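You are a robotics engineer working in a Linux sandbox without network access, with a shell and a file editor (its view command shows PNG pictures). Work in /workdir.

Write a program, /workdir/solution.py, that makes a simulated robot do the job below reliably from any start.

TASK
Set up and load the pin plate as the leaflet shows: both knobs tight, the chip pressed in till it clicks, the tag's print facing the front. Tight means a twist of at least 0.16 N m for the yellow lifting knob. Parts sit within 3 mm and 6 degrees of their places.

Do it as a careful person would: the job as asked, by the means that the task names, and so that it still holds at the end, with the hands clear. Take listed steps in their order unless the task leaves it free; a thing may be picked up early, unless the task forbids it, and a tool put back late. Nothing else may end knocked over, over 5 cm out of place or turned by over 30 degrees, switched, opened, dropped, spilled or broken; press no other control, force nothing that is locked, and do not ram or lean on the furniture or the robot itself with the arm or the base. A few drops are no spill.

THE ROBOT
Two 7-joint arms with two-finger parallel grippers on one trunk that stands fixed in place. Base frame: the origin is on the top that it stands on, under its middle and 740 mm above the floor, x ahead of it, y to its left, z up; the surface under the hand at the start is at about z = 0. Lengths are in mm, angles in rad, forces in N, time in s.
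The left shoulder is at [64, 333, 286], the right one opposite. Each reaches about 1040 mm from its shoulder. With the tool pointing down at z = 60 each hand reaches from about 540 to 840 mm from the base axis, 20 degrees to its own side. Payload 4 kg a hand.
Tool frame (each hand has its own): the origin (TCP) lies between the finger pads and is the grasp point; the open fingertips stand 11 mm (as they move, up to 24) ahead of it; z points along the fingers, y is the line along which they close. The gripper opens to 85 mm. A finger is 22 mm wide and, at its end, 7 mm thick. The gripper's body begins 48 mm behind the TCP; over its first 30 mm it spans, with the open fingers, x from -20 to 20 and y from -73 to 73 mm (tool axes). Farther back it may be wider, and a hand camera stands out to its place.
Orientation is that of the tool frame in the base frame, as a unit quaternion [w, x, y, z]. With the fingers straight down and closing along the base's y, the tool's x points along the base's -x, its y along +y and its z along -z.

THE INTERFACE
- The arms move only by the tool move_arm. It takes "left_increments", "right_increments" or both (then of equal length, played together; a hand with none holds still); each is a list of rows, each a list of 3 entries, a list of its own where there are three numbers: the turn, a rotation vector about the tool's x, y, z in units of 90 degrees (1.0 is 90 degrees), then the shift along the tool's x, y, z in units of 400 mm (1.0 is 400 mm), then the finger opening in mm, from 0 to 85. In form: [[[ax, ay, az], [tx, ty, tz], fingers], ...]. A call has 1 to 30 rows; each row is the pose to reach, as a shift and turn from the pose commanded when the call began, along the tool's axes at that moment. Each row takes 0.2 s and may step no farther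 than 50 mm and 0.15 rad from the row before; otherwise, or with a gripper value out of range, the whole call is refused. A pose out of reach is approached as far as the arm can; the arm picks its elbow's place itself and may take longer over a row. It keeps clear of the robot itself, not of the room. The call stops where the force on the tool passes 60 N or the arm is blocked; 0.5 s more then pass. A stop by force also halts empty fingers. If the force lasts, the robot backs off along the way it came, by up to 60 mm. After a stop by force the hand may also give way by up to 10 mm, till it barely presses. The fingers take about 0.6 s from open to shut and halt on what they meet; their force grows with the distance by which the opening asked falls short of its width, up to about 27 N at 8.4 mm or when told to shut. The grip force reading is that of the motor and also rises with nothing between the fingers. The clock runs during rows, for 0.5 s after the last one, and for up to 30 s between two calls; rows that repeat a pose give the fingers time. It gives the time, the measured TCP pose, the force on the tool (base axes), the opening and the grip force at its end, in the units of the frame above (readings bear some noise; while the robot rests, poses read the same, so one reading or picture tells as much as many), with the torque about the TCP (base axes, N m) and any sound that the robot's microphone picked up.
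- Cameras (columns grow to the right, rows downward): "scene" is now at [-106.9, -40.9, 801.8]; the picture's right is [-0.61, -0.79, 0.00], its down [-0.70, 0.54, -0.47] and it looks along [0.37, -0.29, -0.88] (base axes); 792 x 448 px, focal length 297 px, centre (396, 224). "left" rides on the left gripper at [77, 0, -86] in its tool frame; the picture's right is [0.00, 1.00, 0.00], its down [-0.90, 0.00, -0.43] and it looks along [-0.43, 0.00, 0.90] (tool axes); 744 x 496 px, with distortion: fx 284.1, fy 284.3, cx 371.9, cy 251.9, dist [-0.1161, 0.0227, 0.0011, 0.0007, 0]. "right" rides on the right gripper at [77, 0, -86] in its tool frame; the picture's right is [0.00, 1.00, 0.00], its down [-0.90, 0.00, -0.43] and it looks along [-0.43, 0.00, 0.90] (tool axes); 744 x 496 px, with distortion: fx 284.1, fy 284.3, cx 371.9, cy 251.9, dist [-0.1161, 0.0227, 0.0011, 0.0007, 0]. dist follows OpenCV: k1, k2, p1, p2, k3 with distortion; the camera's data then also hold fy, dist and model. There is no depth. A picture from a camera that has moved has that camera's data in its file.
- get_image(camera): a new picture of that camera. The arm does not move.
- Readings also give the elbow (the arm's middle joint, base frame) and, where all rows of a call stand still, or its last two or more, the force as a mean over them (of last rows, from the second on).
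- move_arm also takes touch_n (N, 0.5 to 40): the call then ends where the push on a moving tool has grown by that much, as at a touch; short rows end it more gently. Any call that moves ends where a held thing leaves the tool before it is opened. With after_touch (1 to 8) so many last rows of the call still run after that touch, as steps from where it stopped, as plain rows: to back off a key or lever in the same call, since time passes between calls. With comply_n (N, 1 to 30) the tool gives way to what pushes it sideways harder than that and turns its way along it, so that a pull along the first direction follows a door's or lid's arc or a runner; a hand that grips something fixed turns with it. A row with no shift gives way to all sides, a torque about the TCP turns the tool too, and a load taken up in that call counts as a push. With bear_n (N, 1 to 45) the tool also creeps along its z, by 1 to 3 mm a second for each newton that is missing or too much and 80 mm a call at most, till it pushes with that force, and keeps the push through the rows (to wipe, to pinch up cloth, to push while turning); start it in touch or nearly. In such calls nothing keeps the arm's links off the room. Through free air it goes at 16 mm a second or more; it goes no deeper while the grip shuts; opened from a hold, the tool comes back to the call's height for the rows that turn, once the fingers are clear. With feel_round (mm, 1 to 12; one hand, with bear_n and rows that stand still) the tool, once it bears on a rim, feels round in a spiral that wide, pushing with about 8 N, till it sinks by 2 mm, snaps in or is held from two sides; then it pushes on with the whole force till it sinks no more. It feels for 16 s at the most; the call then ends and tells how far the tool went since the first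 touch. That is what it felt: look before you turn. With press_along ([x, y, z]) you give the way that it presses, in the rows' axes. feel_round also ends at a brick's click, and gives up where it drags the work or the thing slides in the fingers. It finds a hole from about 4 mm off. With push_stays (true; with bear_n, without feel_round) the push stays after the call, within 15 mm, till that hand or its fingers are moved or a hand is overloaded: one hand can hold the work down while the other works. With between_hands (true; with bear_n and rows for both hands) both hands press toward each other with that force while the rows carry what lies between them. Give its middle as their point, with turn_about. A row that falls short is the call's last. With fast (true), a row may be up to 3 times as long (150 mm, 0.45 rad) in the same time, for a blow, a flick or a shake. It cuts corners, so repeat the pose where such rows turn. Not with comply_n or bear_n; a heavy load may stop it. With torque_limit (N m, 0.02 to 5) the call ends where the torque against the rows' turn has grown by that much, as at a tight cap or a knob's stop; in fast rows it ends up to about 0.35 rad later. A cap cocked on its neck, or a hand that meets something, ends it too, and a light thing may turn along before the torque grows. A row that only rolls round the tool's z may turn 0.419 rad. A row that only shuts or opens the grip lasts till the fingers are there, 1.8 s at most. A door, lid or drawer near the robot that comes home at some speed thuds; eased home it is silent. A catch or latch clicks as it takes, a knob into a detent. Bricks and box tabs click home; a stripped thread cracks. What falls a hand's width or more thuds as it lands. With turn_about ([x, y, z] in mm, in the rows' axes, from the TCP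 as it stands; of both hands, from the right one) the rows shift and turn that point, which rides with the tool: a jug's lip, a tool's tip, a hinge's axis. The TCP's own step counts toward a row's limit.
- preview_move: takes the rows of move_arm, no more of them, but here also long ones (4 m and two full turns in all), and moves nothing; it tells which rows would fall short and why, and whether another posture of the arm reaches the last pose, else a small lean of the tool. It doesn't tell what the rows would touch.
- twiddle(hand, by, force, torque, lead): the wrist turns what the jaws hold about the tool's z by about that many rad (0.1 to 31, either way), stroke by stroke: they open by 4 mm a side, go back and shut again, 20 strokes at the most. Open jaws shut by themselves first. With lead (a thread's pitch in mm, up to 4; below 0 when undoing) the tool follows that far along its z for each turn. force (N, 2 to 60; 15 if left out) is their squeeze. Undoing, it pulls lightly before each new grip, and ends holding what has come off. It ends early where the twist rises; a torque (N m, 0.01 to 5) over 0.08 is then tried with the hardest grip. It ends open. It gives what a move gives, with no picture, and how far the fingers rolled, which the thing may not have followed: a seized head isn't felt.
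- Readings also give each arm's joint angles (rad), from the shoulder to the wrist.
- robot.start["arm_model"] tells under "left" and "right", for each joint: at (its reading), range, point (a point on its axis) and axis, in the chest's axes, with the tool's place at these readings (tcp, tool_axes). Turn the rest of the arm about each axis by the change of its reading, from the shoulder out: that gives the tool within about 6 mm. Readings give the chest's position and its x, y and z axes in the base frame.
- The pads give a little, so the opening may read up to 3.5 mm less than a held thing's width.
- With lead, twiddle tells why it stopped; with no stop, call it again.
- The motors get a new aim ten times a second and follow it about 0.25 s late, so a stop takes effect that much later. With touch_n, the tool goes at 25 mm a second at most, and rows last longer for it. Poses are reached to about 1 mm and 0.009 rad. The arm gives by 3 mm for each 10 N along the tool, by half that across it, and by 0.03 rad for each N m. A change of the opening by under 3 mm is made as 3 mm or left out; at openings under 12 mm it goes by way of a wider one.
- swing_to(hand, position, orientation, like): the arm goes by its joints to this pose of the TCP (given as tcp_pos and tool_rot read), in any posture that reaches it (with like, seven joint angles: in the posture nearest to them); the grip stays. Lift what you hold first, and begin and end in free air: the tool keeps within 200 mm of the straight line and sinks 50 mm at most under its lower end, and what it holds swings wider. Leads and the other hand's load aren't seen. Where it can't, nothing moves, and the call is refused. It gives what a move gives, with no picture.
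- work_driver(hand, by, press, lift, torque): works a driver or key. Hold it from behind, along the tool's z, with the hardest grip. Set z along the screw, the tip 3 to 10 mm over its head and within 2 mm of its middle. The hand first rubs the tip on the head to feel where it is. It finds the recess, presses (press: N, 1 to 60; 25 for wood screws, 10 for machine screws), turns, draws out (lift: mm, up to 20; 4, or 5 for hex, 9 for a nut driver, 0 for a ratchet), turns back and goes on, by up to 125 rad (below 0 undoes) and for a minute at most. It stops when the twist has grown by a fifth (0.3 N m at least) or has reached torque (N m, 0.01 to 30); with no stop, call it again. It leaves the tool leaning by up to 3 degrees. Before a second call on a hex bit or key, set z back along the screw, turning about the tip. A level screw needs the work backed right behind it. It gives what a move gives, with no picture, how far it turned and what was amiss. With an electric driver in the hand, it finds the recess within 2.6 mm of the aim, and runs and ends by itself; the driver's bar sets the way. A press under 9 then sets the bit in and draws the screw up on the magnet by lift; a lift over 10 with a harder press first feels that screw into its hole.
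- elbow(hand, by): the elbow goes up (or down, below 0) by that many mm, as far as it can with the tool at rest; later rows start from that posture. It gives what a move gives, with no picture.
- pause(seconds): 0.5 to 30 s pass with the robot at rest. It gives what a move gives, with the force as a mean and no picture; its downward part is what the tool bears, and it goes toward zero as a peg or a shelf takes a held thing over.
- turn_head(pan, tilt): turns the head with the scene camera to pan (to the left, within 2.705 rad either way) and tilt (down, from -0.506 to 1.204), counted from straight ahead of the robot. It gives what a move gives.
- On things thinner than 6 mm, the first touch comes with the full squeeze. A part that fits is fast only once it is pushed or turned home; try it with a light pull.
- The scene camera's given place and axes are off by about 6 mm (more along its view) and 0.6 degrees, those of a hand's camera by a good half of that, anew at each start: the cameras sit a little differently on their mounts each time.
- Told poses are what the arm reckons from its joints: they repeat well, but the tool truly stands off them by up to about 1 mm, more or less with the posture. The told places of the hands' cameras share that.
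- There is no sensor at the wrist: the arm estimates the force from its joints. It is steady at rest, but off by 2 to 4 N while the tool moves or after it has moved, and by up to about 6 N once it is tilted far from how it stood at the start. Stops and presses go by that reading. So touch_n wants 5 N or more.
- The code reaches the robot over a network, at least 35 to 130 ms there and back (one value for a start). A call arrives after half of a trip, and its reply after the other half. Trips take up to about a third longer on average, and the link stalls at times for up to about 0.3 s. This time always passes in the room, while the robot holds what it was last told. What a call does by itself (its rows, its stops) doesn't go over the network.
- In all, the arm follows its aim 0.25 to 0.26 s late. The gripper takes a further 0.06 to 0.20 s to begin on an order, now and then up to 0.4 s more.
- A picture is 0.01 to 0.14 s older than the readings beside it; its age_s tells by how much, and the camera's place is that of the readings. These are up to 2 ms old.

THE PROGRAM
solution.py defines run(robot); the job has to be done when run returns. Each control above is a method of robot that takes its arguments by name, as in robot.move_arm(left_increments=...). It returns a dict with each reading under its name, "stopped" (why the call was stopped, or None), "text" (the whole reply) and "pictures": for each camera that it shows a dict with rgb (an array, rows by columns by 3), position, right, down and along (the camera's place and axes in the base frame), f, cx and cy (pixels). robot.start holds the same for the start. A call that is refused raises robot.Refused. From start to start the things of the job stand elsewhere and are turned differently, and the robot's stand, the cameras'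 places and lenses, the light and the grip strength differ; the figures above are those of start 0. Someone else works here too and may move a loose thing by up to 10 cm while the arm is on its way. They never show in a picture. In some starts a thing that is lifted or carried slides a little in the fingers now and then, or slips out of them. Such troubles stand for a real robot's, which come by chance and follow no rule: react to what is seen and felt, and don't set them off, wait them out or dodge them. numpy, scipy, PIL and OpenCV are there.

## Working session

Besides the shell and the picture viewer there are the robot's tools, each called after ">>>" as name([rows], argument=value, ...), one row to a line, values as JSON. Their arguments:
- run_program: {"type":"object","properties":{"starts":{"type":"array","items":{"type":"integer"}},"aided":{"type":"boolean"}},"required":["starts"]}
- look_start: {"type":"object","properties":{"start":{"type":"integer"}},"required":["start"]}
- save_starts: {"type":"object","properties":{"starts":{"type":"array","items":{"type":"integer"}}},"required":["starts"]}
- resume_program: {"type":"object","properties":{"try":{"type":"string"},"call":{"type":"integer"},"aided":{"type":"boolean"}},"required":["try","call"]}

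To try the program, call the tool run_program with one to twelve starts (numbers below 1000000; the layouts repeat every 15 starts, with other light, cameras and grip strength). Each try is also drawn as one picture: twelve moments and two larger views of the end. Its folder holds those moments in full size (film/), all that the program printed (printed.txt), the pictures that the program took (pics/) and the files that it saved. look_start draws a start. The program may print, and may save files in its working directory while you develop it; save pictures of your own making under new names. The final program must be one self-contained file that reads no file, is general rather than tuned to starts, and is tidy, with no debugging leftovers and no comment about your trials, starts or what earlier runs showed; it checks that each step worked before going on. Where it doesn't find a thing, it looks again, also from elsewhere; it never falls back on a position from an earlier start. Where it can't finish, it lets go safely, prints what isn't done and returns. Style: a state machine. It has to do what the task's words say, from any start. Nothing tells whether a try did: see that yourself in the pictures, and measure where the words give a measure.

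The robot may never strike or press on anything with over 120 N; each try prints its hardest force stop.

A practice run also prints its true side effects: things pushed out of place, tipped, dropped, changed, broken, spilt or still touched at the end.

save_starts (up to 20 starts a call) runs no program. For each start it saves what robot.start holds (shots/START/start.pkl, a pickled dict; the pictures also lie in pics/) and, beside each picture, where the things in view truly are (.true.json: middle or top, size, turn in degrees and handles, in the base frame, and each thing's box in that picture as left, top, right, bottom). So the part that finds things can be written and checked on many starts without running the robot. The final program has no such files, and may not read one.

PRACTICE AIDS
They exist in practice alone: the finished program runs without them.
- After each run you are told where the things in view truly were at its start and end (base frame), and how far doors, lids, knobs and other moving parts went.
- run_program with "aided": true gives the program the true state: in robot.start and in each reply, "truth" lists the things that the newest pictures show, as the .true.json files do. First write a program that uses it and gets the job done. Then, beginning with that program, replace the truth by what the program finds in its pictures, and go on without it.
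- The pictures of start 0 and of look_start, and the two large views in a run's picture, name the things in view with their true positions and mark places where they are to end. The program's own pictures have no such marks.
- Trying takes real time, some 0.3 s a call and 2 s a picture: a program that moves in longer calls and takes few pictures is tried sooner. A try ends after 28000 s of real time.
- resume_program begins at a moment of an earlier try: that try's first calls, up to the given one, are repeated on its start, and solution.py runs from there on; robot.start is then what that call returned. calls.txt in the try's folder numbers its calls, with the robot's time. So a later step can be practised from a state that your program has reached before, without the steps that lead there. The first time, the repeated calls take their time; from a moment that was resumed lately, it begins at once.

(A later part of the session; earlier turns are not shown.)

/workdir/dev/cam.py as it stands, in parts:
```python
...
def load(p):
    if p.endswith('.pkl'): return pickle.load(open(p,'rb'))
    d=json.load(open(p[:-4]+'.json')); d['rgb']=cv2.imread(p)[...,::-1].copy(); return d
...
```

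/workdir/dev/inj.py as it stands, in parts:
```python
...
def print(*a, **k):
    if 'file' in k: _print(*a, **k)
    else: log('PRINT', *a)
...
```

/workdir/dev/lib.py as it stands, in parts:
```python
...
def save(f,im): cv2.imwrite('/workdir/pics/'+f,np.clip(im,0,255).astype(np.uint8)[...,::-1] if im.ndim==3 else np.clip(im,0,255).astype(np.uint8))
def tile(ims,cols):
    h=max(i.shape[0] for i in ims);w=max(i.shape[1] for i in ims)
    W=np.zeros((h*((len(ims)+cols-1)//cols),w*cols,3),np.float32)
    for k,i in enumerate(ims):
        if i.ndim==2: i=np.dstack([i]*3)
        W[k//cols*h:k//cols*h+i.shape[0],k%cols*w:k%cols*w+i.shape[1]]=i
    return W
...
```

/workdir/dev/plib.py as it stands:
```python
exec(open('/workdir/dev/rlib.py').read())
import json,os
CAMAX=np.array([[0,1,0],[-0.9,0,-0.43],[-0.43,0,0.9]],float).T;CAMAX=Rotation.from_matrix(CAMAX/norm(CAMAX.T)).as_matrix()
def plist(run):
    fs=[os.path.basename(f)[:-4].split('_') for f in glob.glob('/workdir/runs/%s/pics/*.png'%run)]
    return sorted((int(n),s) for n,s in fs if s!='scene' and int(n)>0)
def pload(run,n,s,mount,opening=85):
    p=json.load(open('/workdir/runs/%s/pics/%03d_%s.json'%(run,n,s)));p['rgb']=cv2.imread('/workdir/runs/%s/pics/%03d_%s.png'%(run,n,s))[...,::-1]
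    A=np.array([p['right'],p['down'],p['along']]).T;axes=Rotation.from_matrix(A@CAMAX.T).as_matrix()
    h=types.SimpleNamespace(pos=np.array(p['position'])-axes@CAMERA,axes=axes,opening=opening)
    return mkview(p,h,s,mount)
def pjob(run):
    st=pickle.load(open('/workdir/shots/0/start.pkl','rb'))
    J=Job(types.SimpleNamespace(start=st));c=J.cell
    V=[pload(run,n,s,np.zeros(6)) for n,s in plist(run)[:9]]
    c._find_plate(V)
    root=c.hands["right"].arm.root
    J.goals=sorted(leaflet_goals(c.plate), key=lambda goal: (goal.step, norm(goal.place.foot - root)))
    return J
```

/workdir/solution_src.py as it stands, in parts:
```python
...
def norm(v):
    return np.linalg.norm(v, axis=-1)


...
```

View /workdir/pics/ver_tops.png

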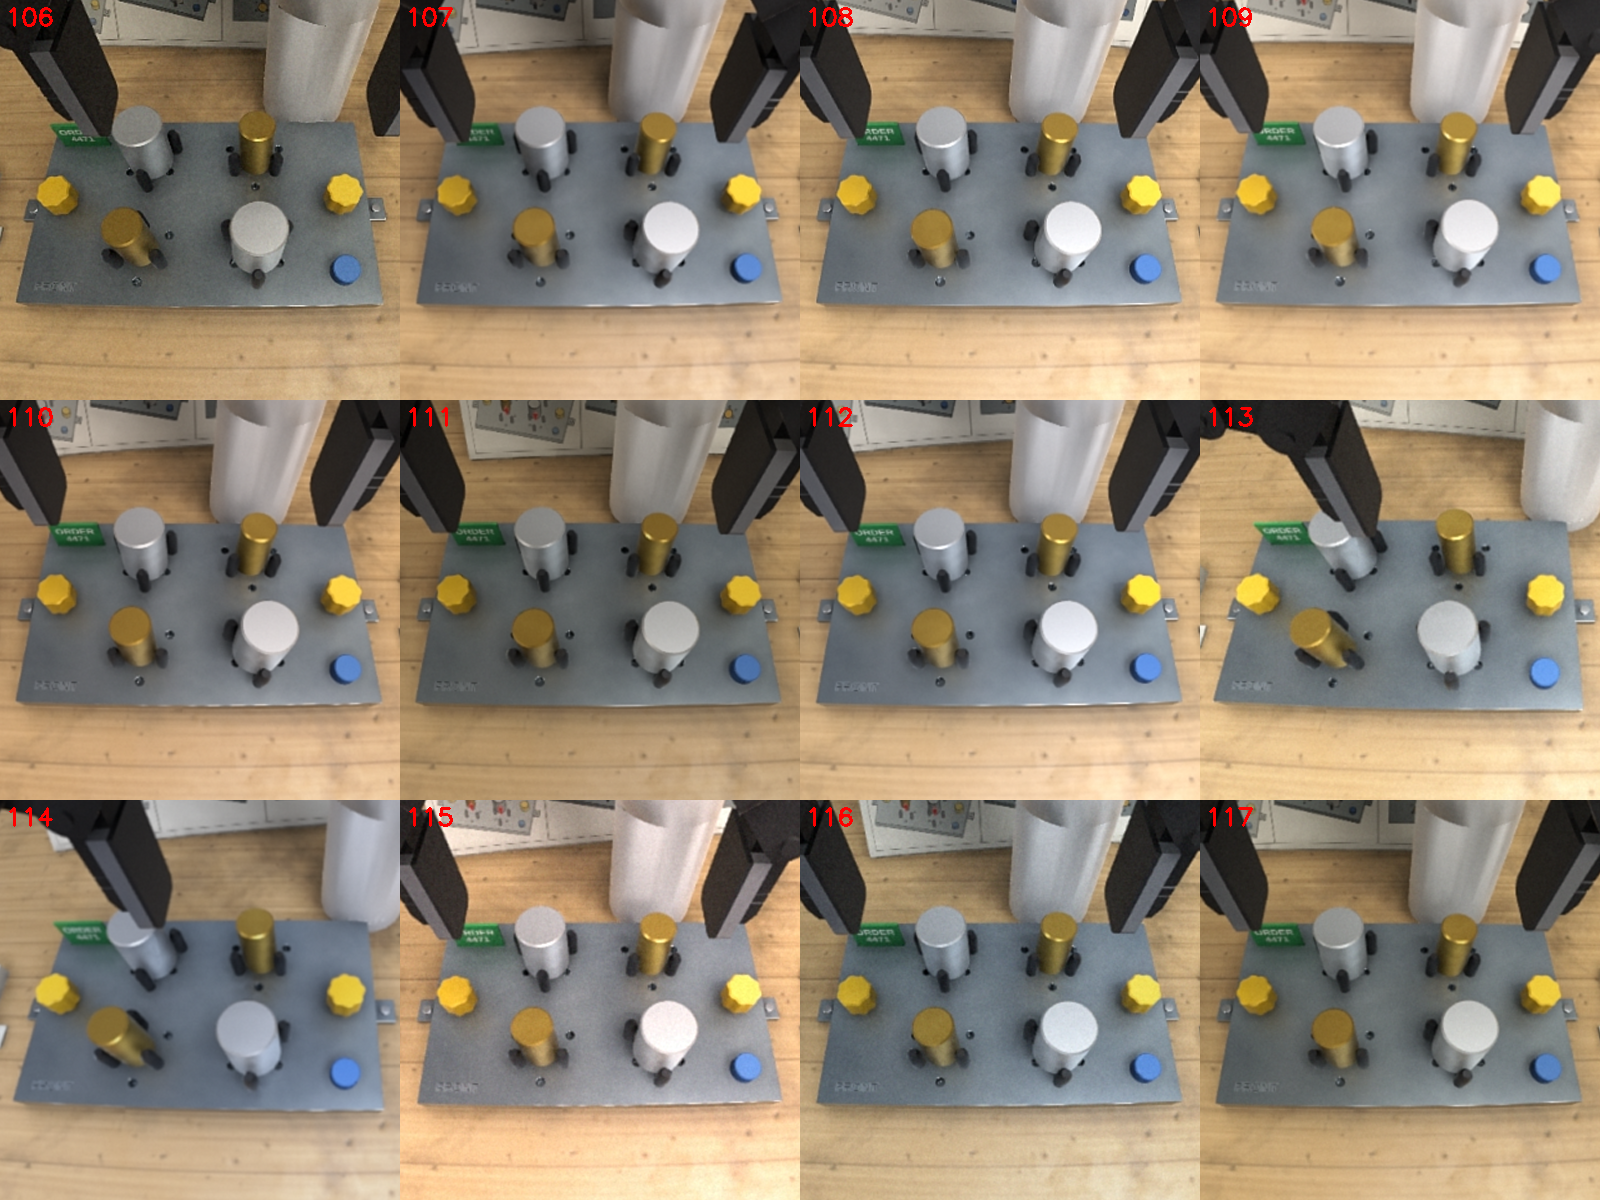

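View /workdir/pics/ver_parts.png

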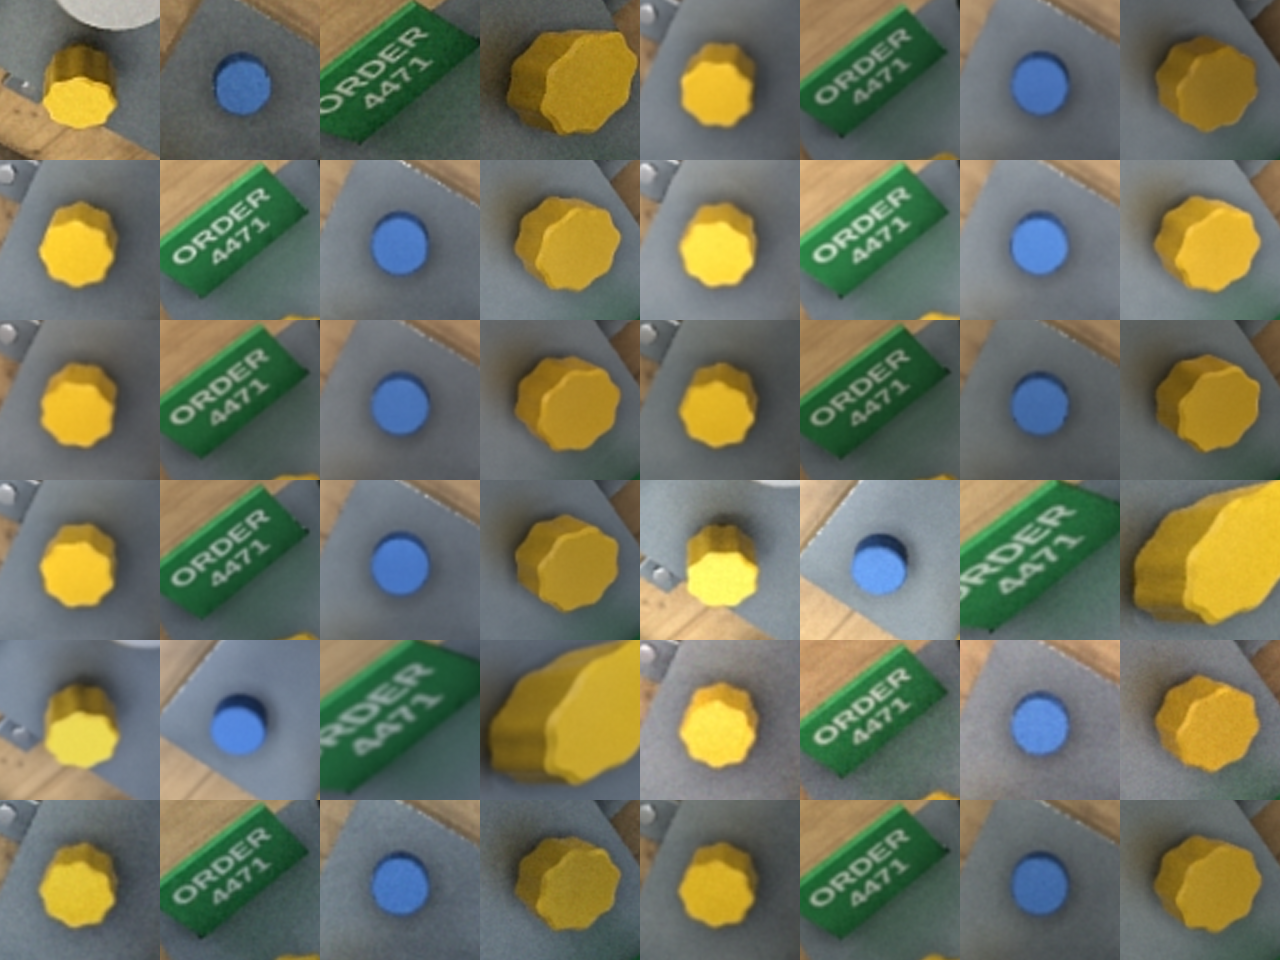

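```bash
cd /workdir; cat > dev/t87.py <<'E'
exec(open('/workdir/dev/plib.py').read())
ims=[]
for run in sys.argv[1:]:
    L=plist(run);P=[np.array(json.load(open('/workdir/runs/%s/pics/%03d_%s.json'%(run,n,s)))['position']) for n,s in L]
    for i in range(1,len(L)):
        if L[i][1]=='right' and norm(P[i]-(80,-660,400))<6:
            print(run,L[i],'before:',[(L[k],P[k].round().tolist()) for k in (i-2,i-1)])
E
python3 dev/t87.py 039_start110 039_start114
```

```text
039_start110 (300, 'right') before: [((284, 'right'), [303.0, -544.0, 193.0]), ((297, 'right'), [304.0, -542.0, 194.0])]
039_start110 (628, 'right') before: [((532, 'right'), [199.0, -598.0, 201.0]), ((535, 'right'), [254.0, -467.0, 191.0])]
039_start110 (659, 'right') before: [((651, 'left'), [246.0, -16.0, 197.0]), ((653, 'left'), [246.0, -17.0, 146.0])]
039_start110 (771, 'right') before: [((760, 'right'), [234.0, -340.0, 282.0]), ((765, 'left'), [60.0, -13.0, 257.0])]
039_start110 (854, 'right') before: [((843, 'left'), [304.0, -343.0, 195.0]), ((849, 'left'), [304.0, -343.0, 195.0])]
039_start114 (44, 'right') before: [((35, 'right'), [260.0, -556.0, 137.0]), ((37, 'right'), [261.0, -556.0, 71.0])]
039_start114 (187, 'right') before: [((173, 'right'), [250.0, -777.0, 233.0]), ((175, 'right'), [250.0, -777.0, 187.0])]
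039_start114 (402, 'right') before: [((392, 'right'), [303.0, -641.0, 193.0]), ((398, 'right'), [303.0, -641.0, 193.0])]
039_start114 (703, 'right') before: [((610, 'right'), [124.0, -639.0, 201.0]), ((613, 'right'), [237.0, -686.0, 191.0])]
039_start114 (802, 'right') before: [((793, 'right'), [298.0, -633.0, 217.0]), ((799, 'right'), [298.0, -633.0, 218.0])]
```

```bash
cd /workdir; cat > dev/t88.py <<'E'
exec(open('/workdir/dev/plib.py').read())
ims=[]
for run,lst in (('039_start110',[(651,'left'),(653,'left'),(765,'left')]),('039_start114',[(35,'right'),(37,'right')])):
    for n,s in lst:
        ims.append(cv2.resize(cv2.imread('runs/%s/pics/%03d_%s.png'%(run,n,s))[...,::-1],(496,330)))
save('t88.png',tile(ims,3))
E
python3 dev/t88.py
```

```text
(no output)
```

View /workdir/pics/t88.png

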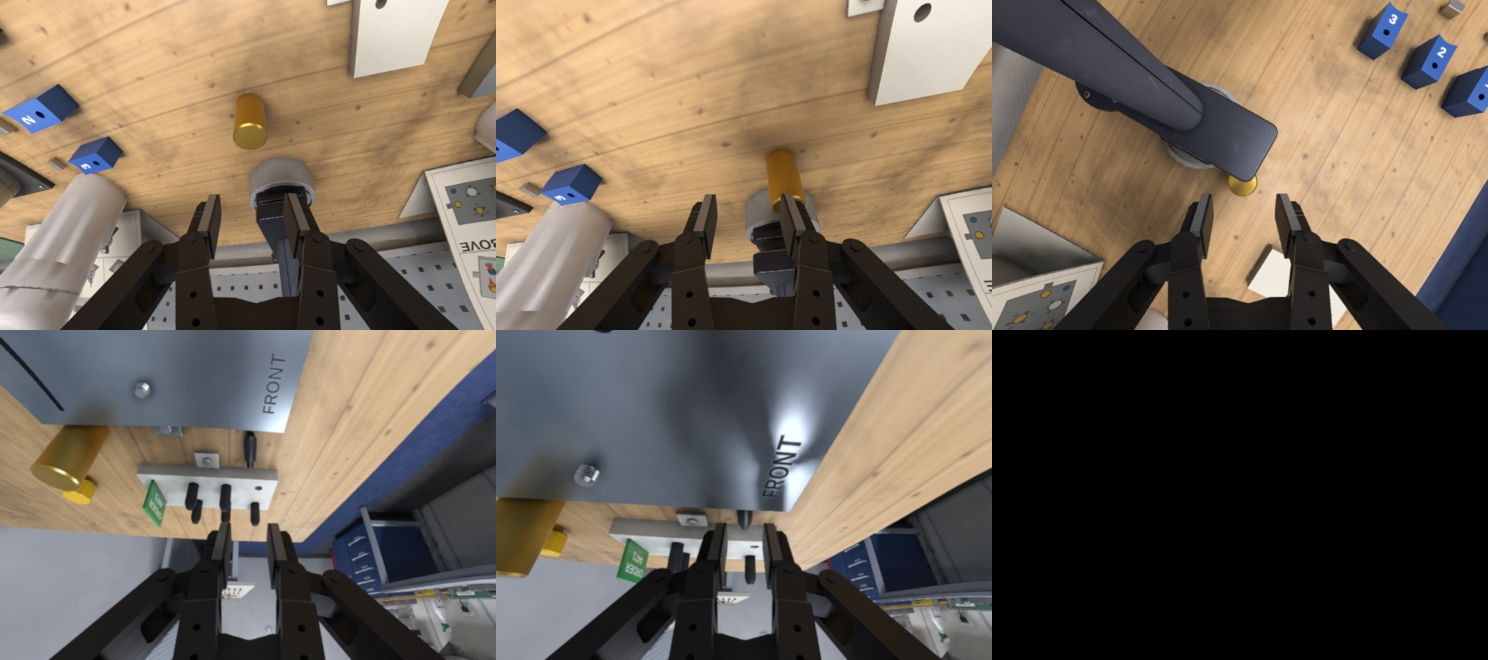

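```bash
cd /workdir && cmp solution.py dev/sol_039.py && echo same && wc -l solution.py && python3 -c "import ast,sys; ast.parse(open('solution.py').read()); print('parses')" && grep -n -i -E "open\(|pickle|truth|np\.load|imread|imwrite|\.save\(|debug|TODO|start [0-9]|trial|earlier run" solution.py | head -30; sed -n 1,80p solution.py
```

```text
same
2095 solution.py
parses
"""Sets up and loads the pin plate as the leaflet shows.

Order of work: twelve pins; tag, chip and both knobs; four billets.
The state machine is `Job`, at the end of this file:

    survey  -> choose, or leave once all is done
    choose  -> fetch -> lift -> carry -> seat (-> thread) -> release -> choose
    choose  -> press or tighten -> choose
    choose  -> survey after each step of the leaflet, or drag -> survey
    Setback -> recover -> carry, survey or leave

Units are mm, rad, N and s, in the base frame unless a name says otherwise.
"""
import copy
import itertools
from contextlib import contextmanager
from dataclasses import dataclass, field
from functools import cached_property

import cv2
import numpy as np
from scipy.ndimage import gaussian_filter, label, map_coordinates, maximum_filter
from scipy.optimize import least_squares
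from scipy.spatial.transform import Rotation

SIDES = ("right", "left")
UP = np.array([0.0, 0.0, 1.0])


class Setback(Exception):
    """A step did not work out; the state machine looks again and retries."""


# ---------------------------------------------------------------- geometry

def vec(*values):
    return np.array(values, float)


def norm(v):
    return np.linalg.norm(v, axis=-1)


def unit(v):
    return v / np.maximum(norm(v), 1e-9)[..., None]


def turn(rotvec):
    return Rotation.from_rotvec(rotvec).as_matrix()


def turn_of(matrix):
    return Rotation.from_matrix(matrix).as_rotvec()


def about(axis, angle):
    """Rotation matrices about the y (1) or z (2) axis, for an array of angles."""
    angle = np.asarray(angle, float)
    i, j = (axis + 1) % 3, (axis + 2) % 3
    m = np.zeros(angle.shape + (3, 3))
    m[..., axis, axis] = 1
    m[..., i, i] = m[..., j, j] = np.cos(angle)
    m[..., j, i] = np.sin(angle)
    m[..., i, j] = -np.sin(angle)
    return m


def level(angle):
    """The level unit vector with this compass angle."""
    return np.stack([np.cos(angle), np.sin(angle), np.zeros_like(angle)], -1)


def tool_axes(heading, lean):
    """A tool with level jaws. Its camera stands out toward `heading`, and its
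    fingers point that way by `lean` from straight down."""
    return about(2, heading) @ about(1, -np.asarray(lean)) @ np.diag([1.0, -1.0, -1.0])


# ------------------------------------------------- the job, from the leaflet
```

```bash
cd /workdir && ls && ls -d runs/* 2>/dev/null | tail -5; ls src; cat dev/pverify.py | head -60
```

```text
dev
pics
runs
shots
solution.py
solution_src.py
src
start0
runs/039_start113
runs/039_start114
runs/039_start115
runs/039_start116
runs/039_start117
00_head.py
05_job.py
10_arm.py
20_plan.py
25_grasp.py
30_hand.py
40_view.py
42_plate.py
44_parts.py
46_bench.py
50_cell.py
60_job.py
exec(open('/workdir/dev/plib.py').read())
rows=[];tops=[]
for d in sorted(glob.glob('/workdir/runs/%s_start*'%sys.argv[1]),key=lambda d:int(d.split('start')[1])):
    run=d.split('/')[-1];J=pjob(run);c=J.cell;L=plist(run)
    c.parts=[g.place for g in J.goals]
    V=[c.anchor(pload(run,n,s,c.mounts[s])) for n,s in L[-9:]]
    out={};ims=[]
    for g in J.goals:
        others=[p for p in c.parts if p is not g.place]
        W=[v for v in V if in_sight(g.place.head,v.origin,others,3)] or V
        p,s=fit(g.place,W,c.plate,np.diag([3,3,4.]) if g.place.kind is not PIN else np.diag([1.5,1.5,4.]))
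        e=p.middle-g.place.middle;k=g.place.kind
        out.setdefault(k.name[:3],[]).append((norm(e[:2]),e[2],s))
        if k is TAG: tilt=fit_free(p,W,c.plate)[0].tilt;let=lettering(g.place,W,c.plate)
        if k in (TAG,CHIP,KNOB):
            best=max(W,key=lambda v:(v.origin-g.place.middle)[0]/norm(v.origin-g.place.middle)**2*(v.sample(g.place.middle[None,None])[1][0,0]));im=crop(best,g.place.middle,36,160)
            ims.append(im[::-1,::-1] if k is TAG else im)
    print(run,'tag tilt %.1f print %.2f'%(np.degrees(tilt),let),' '.join('%s xy%.1f z%+.1f..%+.1f s%.2f;'%(k,max(x[0] for x in v),min(x[1] for x in v),max(x[1] for x in v),min(x[2] for x in v)) for k,v in out.items()),flush=True)
    rows+=ims;t=crop(V[2],c.plate.at((0,0),30),185,400)[::-1,::-1].copy();cv2.putText(t,run[-3:],(5,25),0,0.8,(255,0,0),2);tops.append(t)
save('ver_parts.png',tile(rows,8));save('ver_tops.png',tile(tops,4))
```

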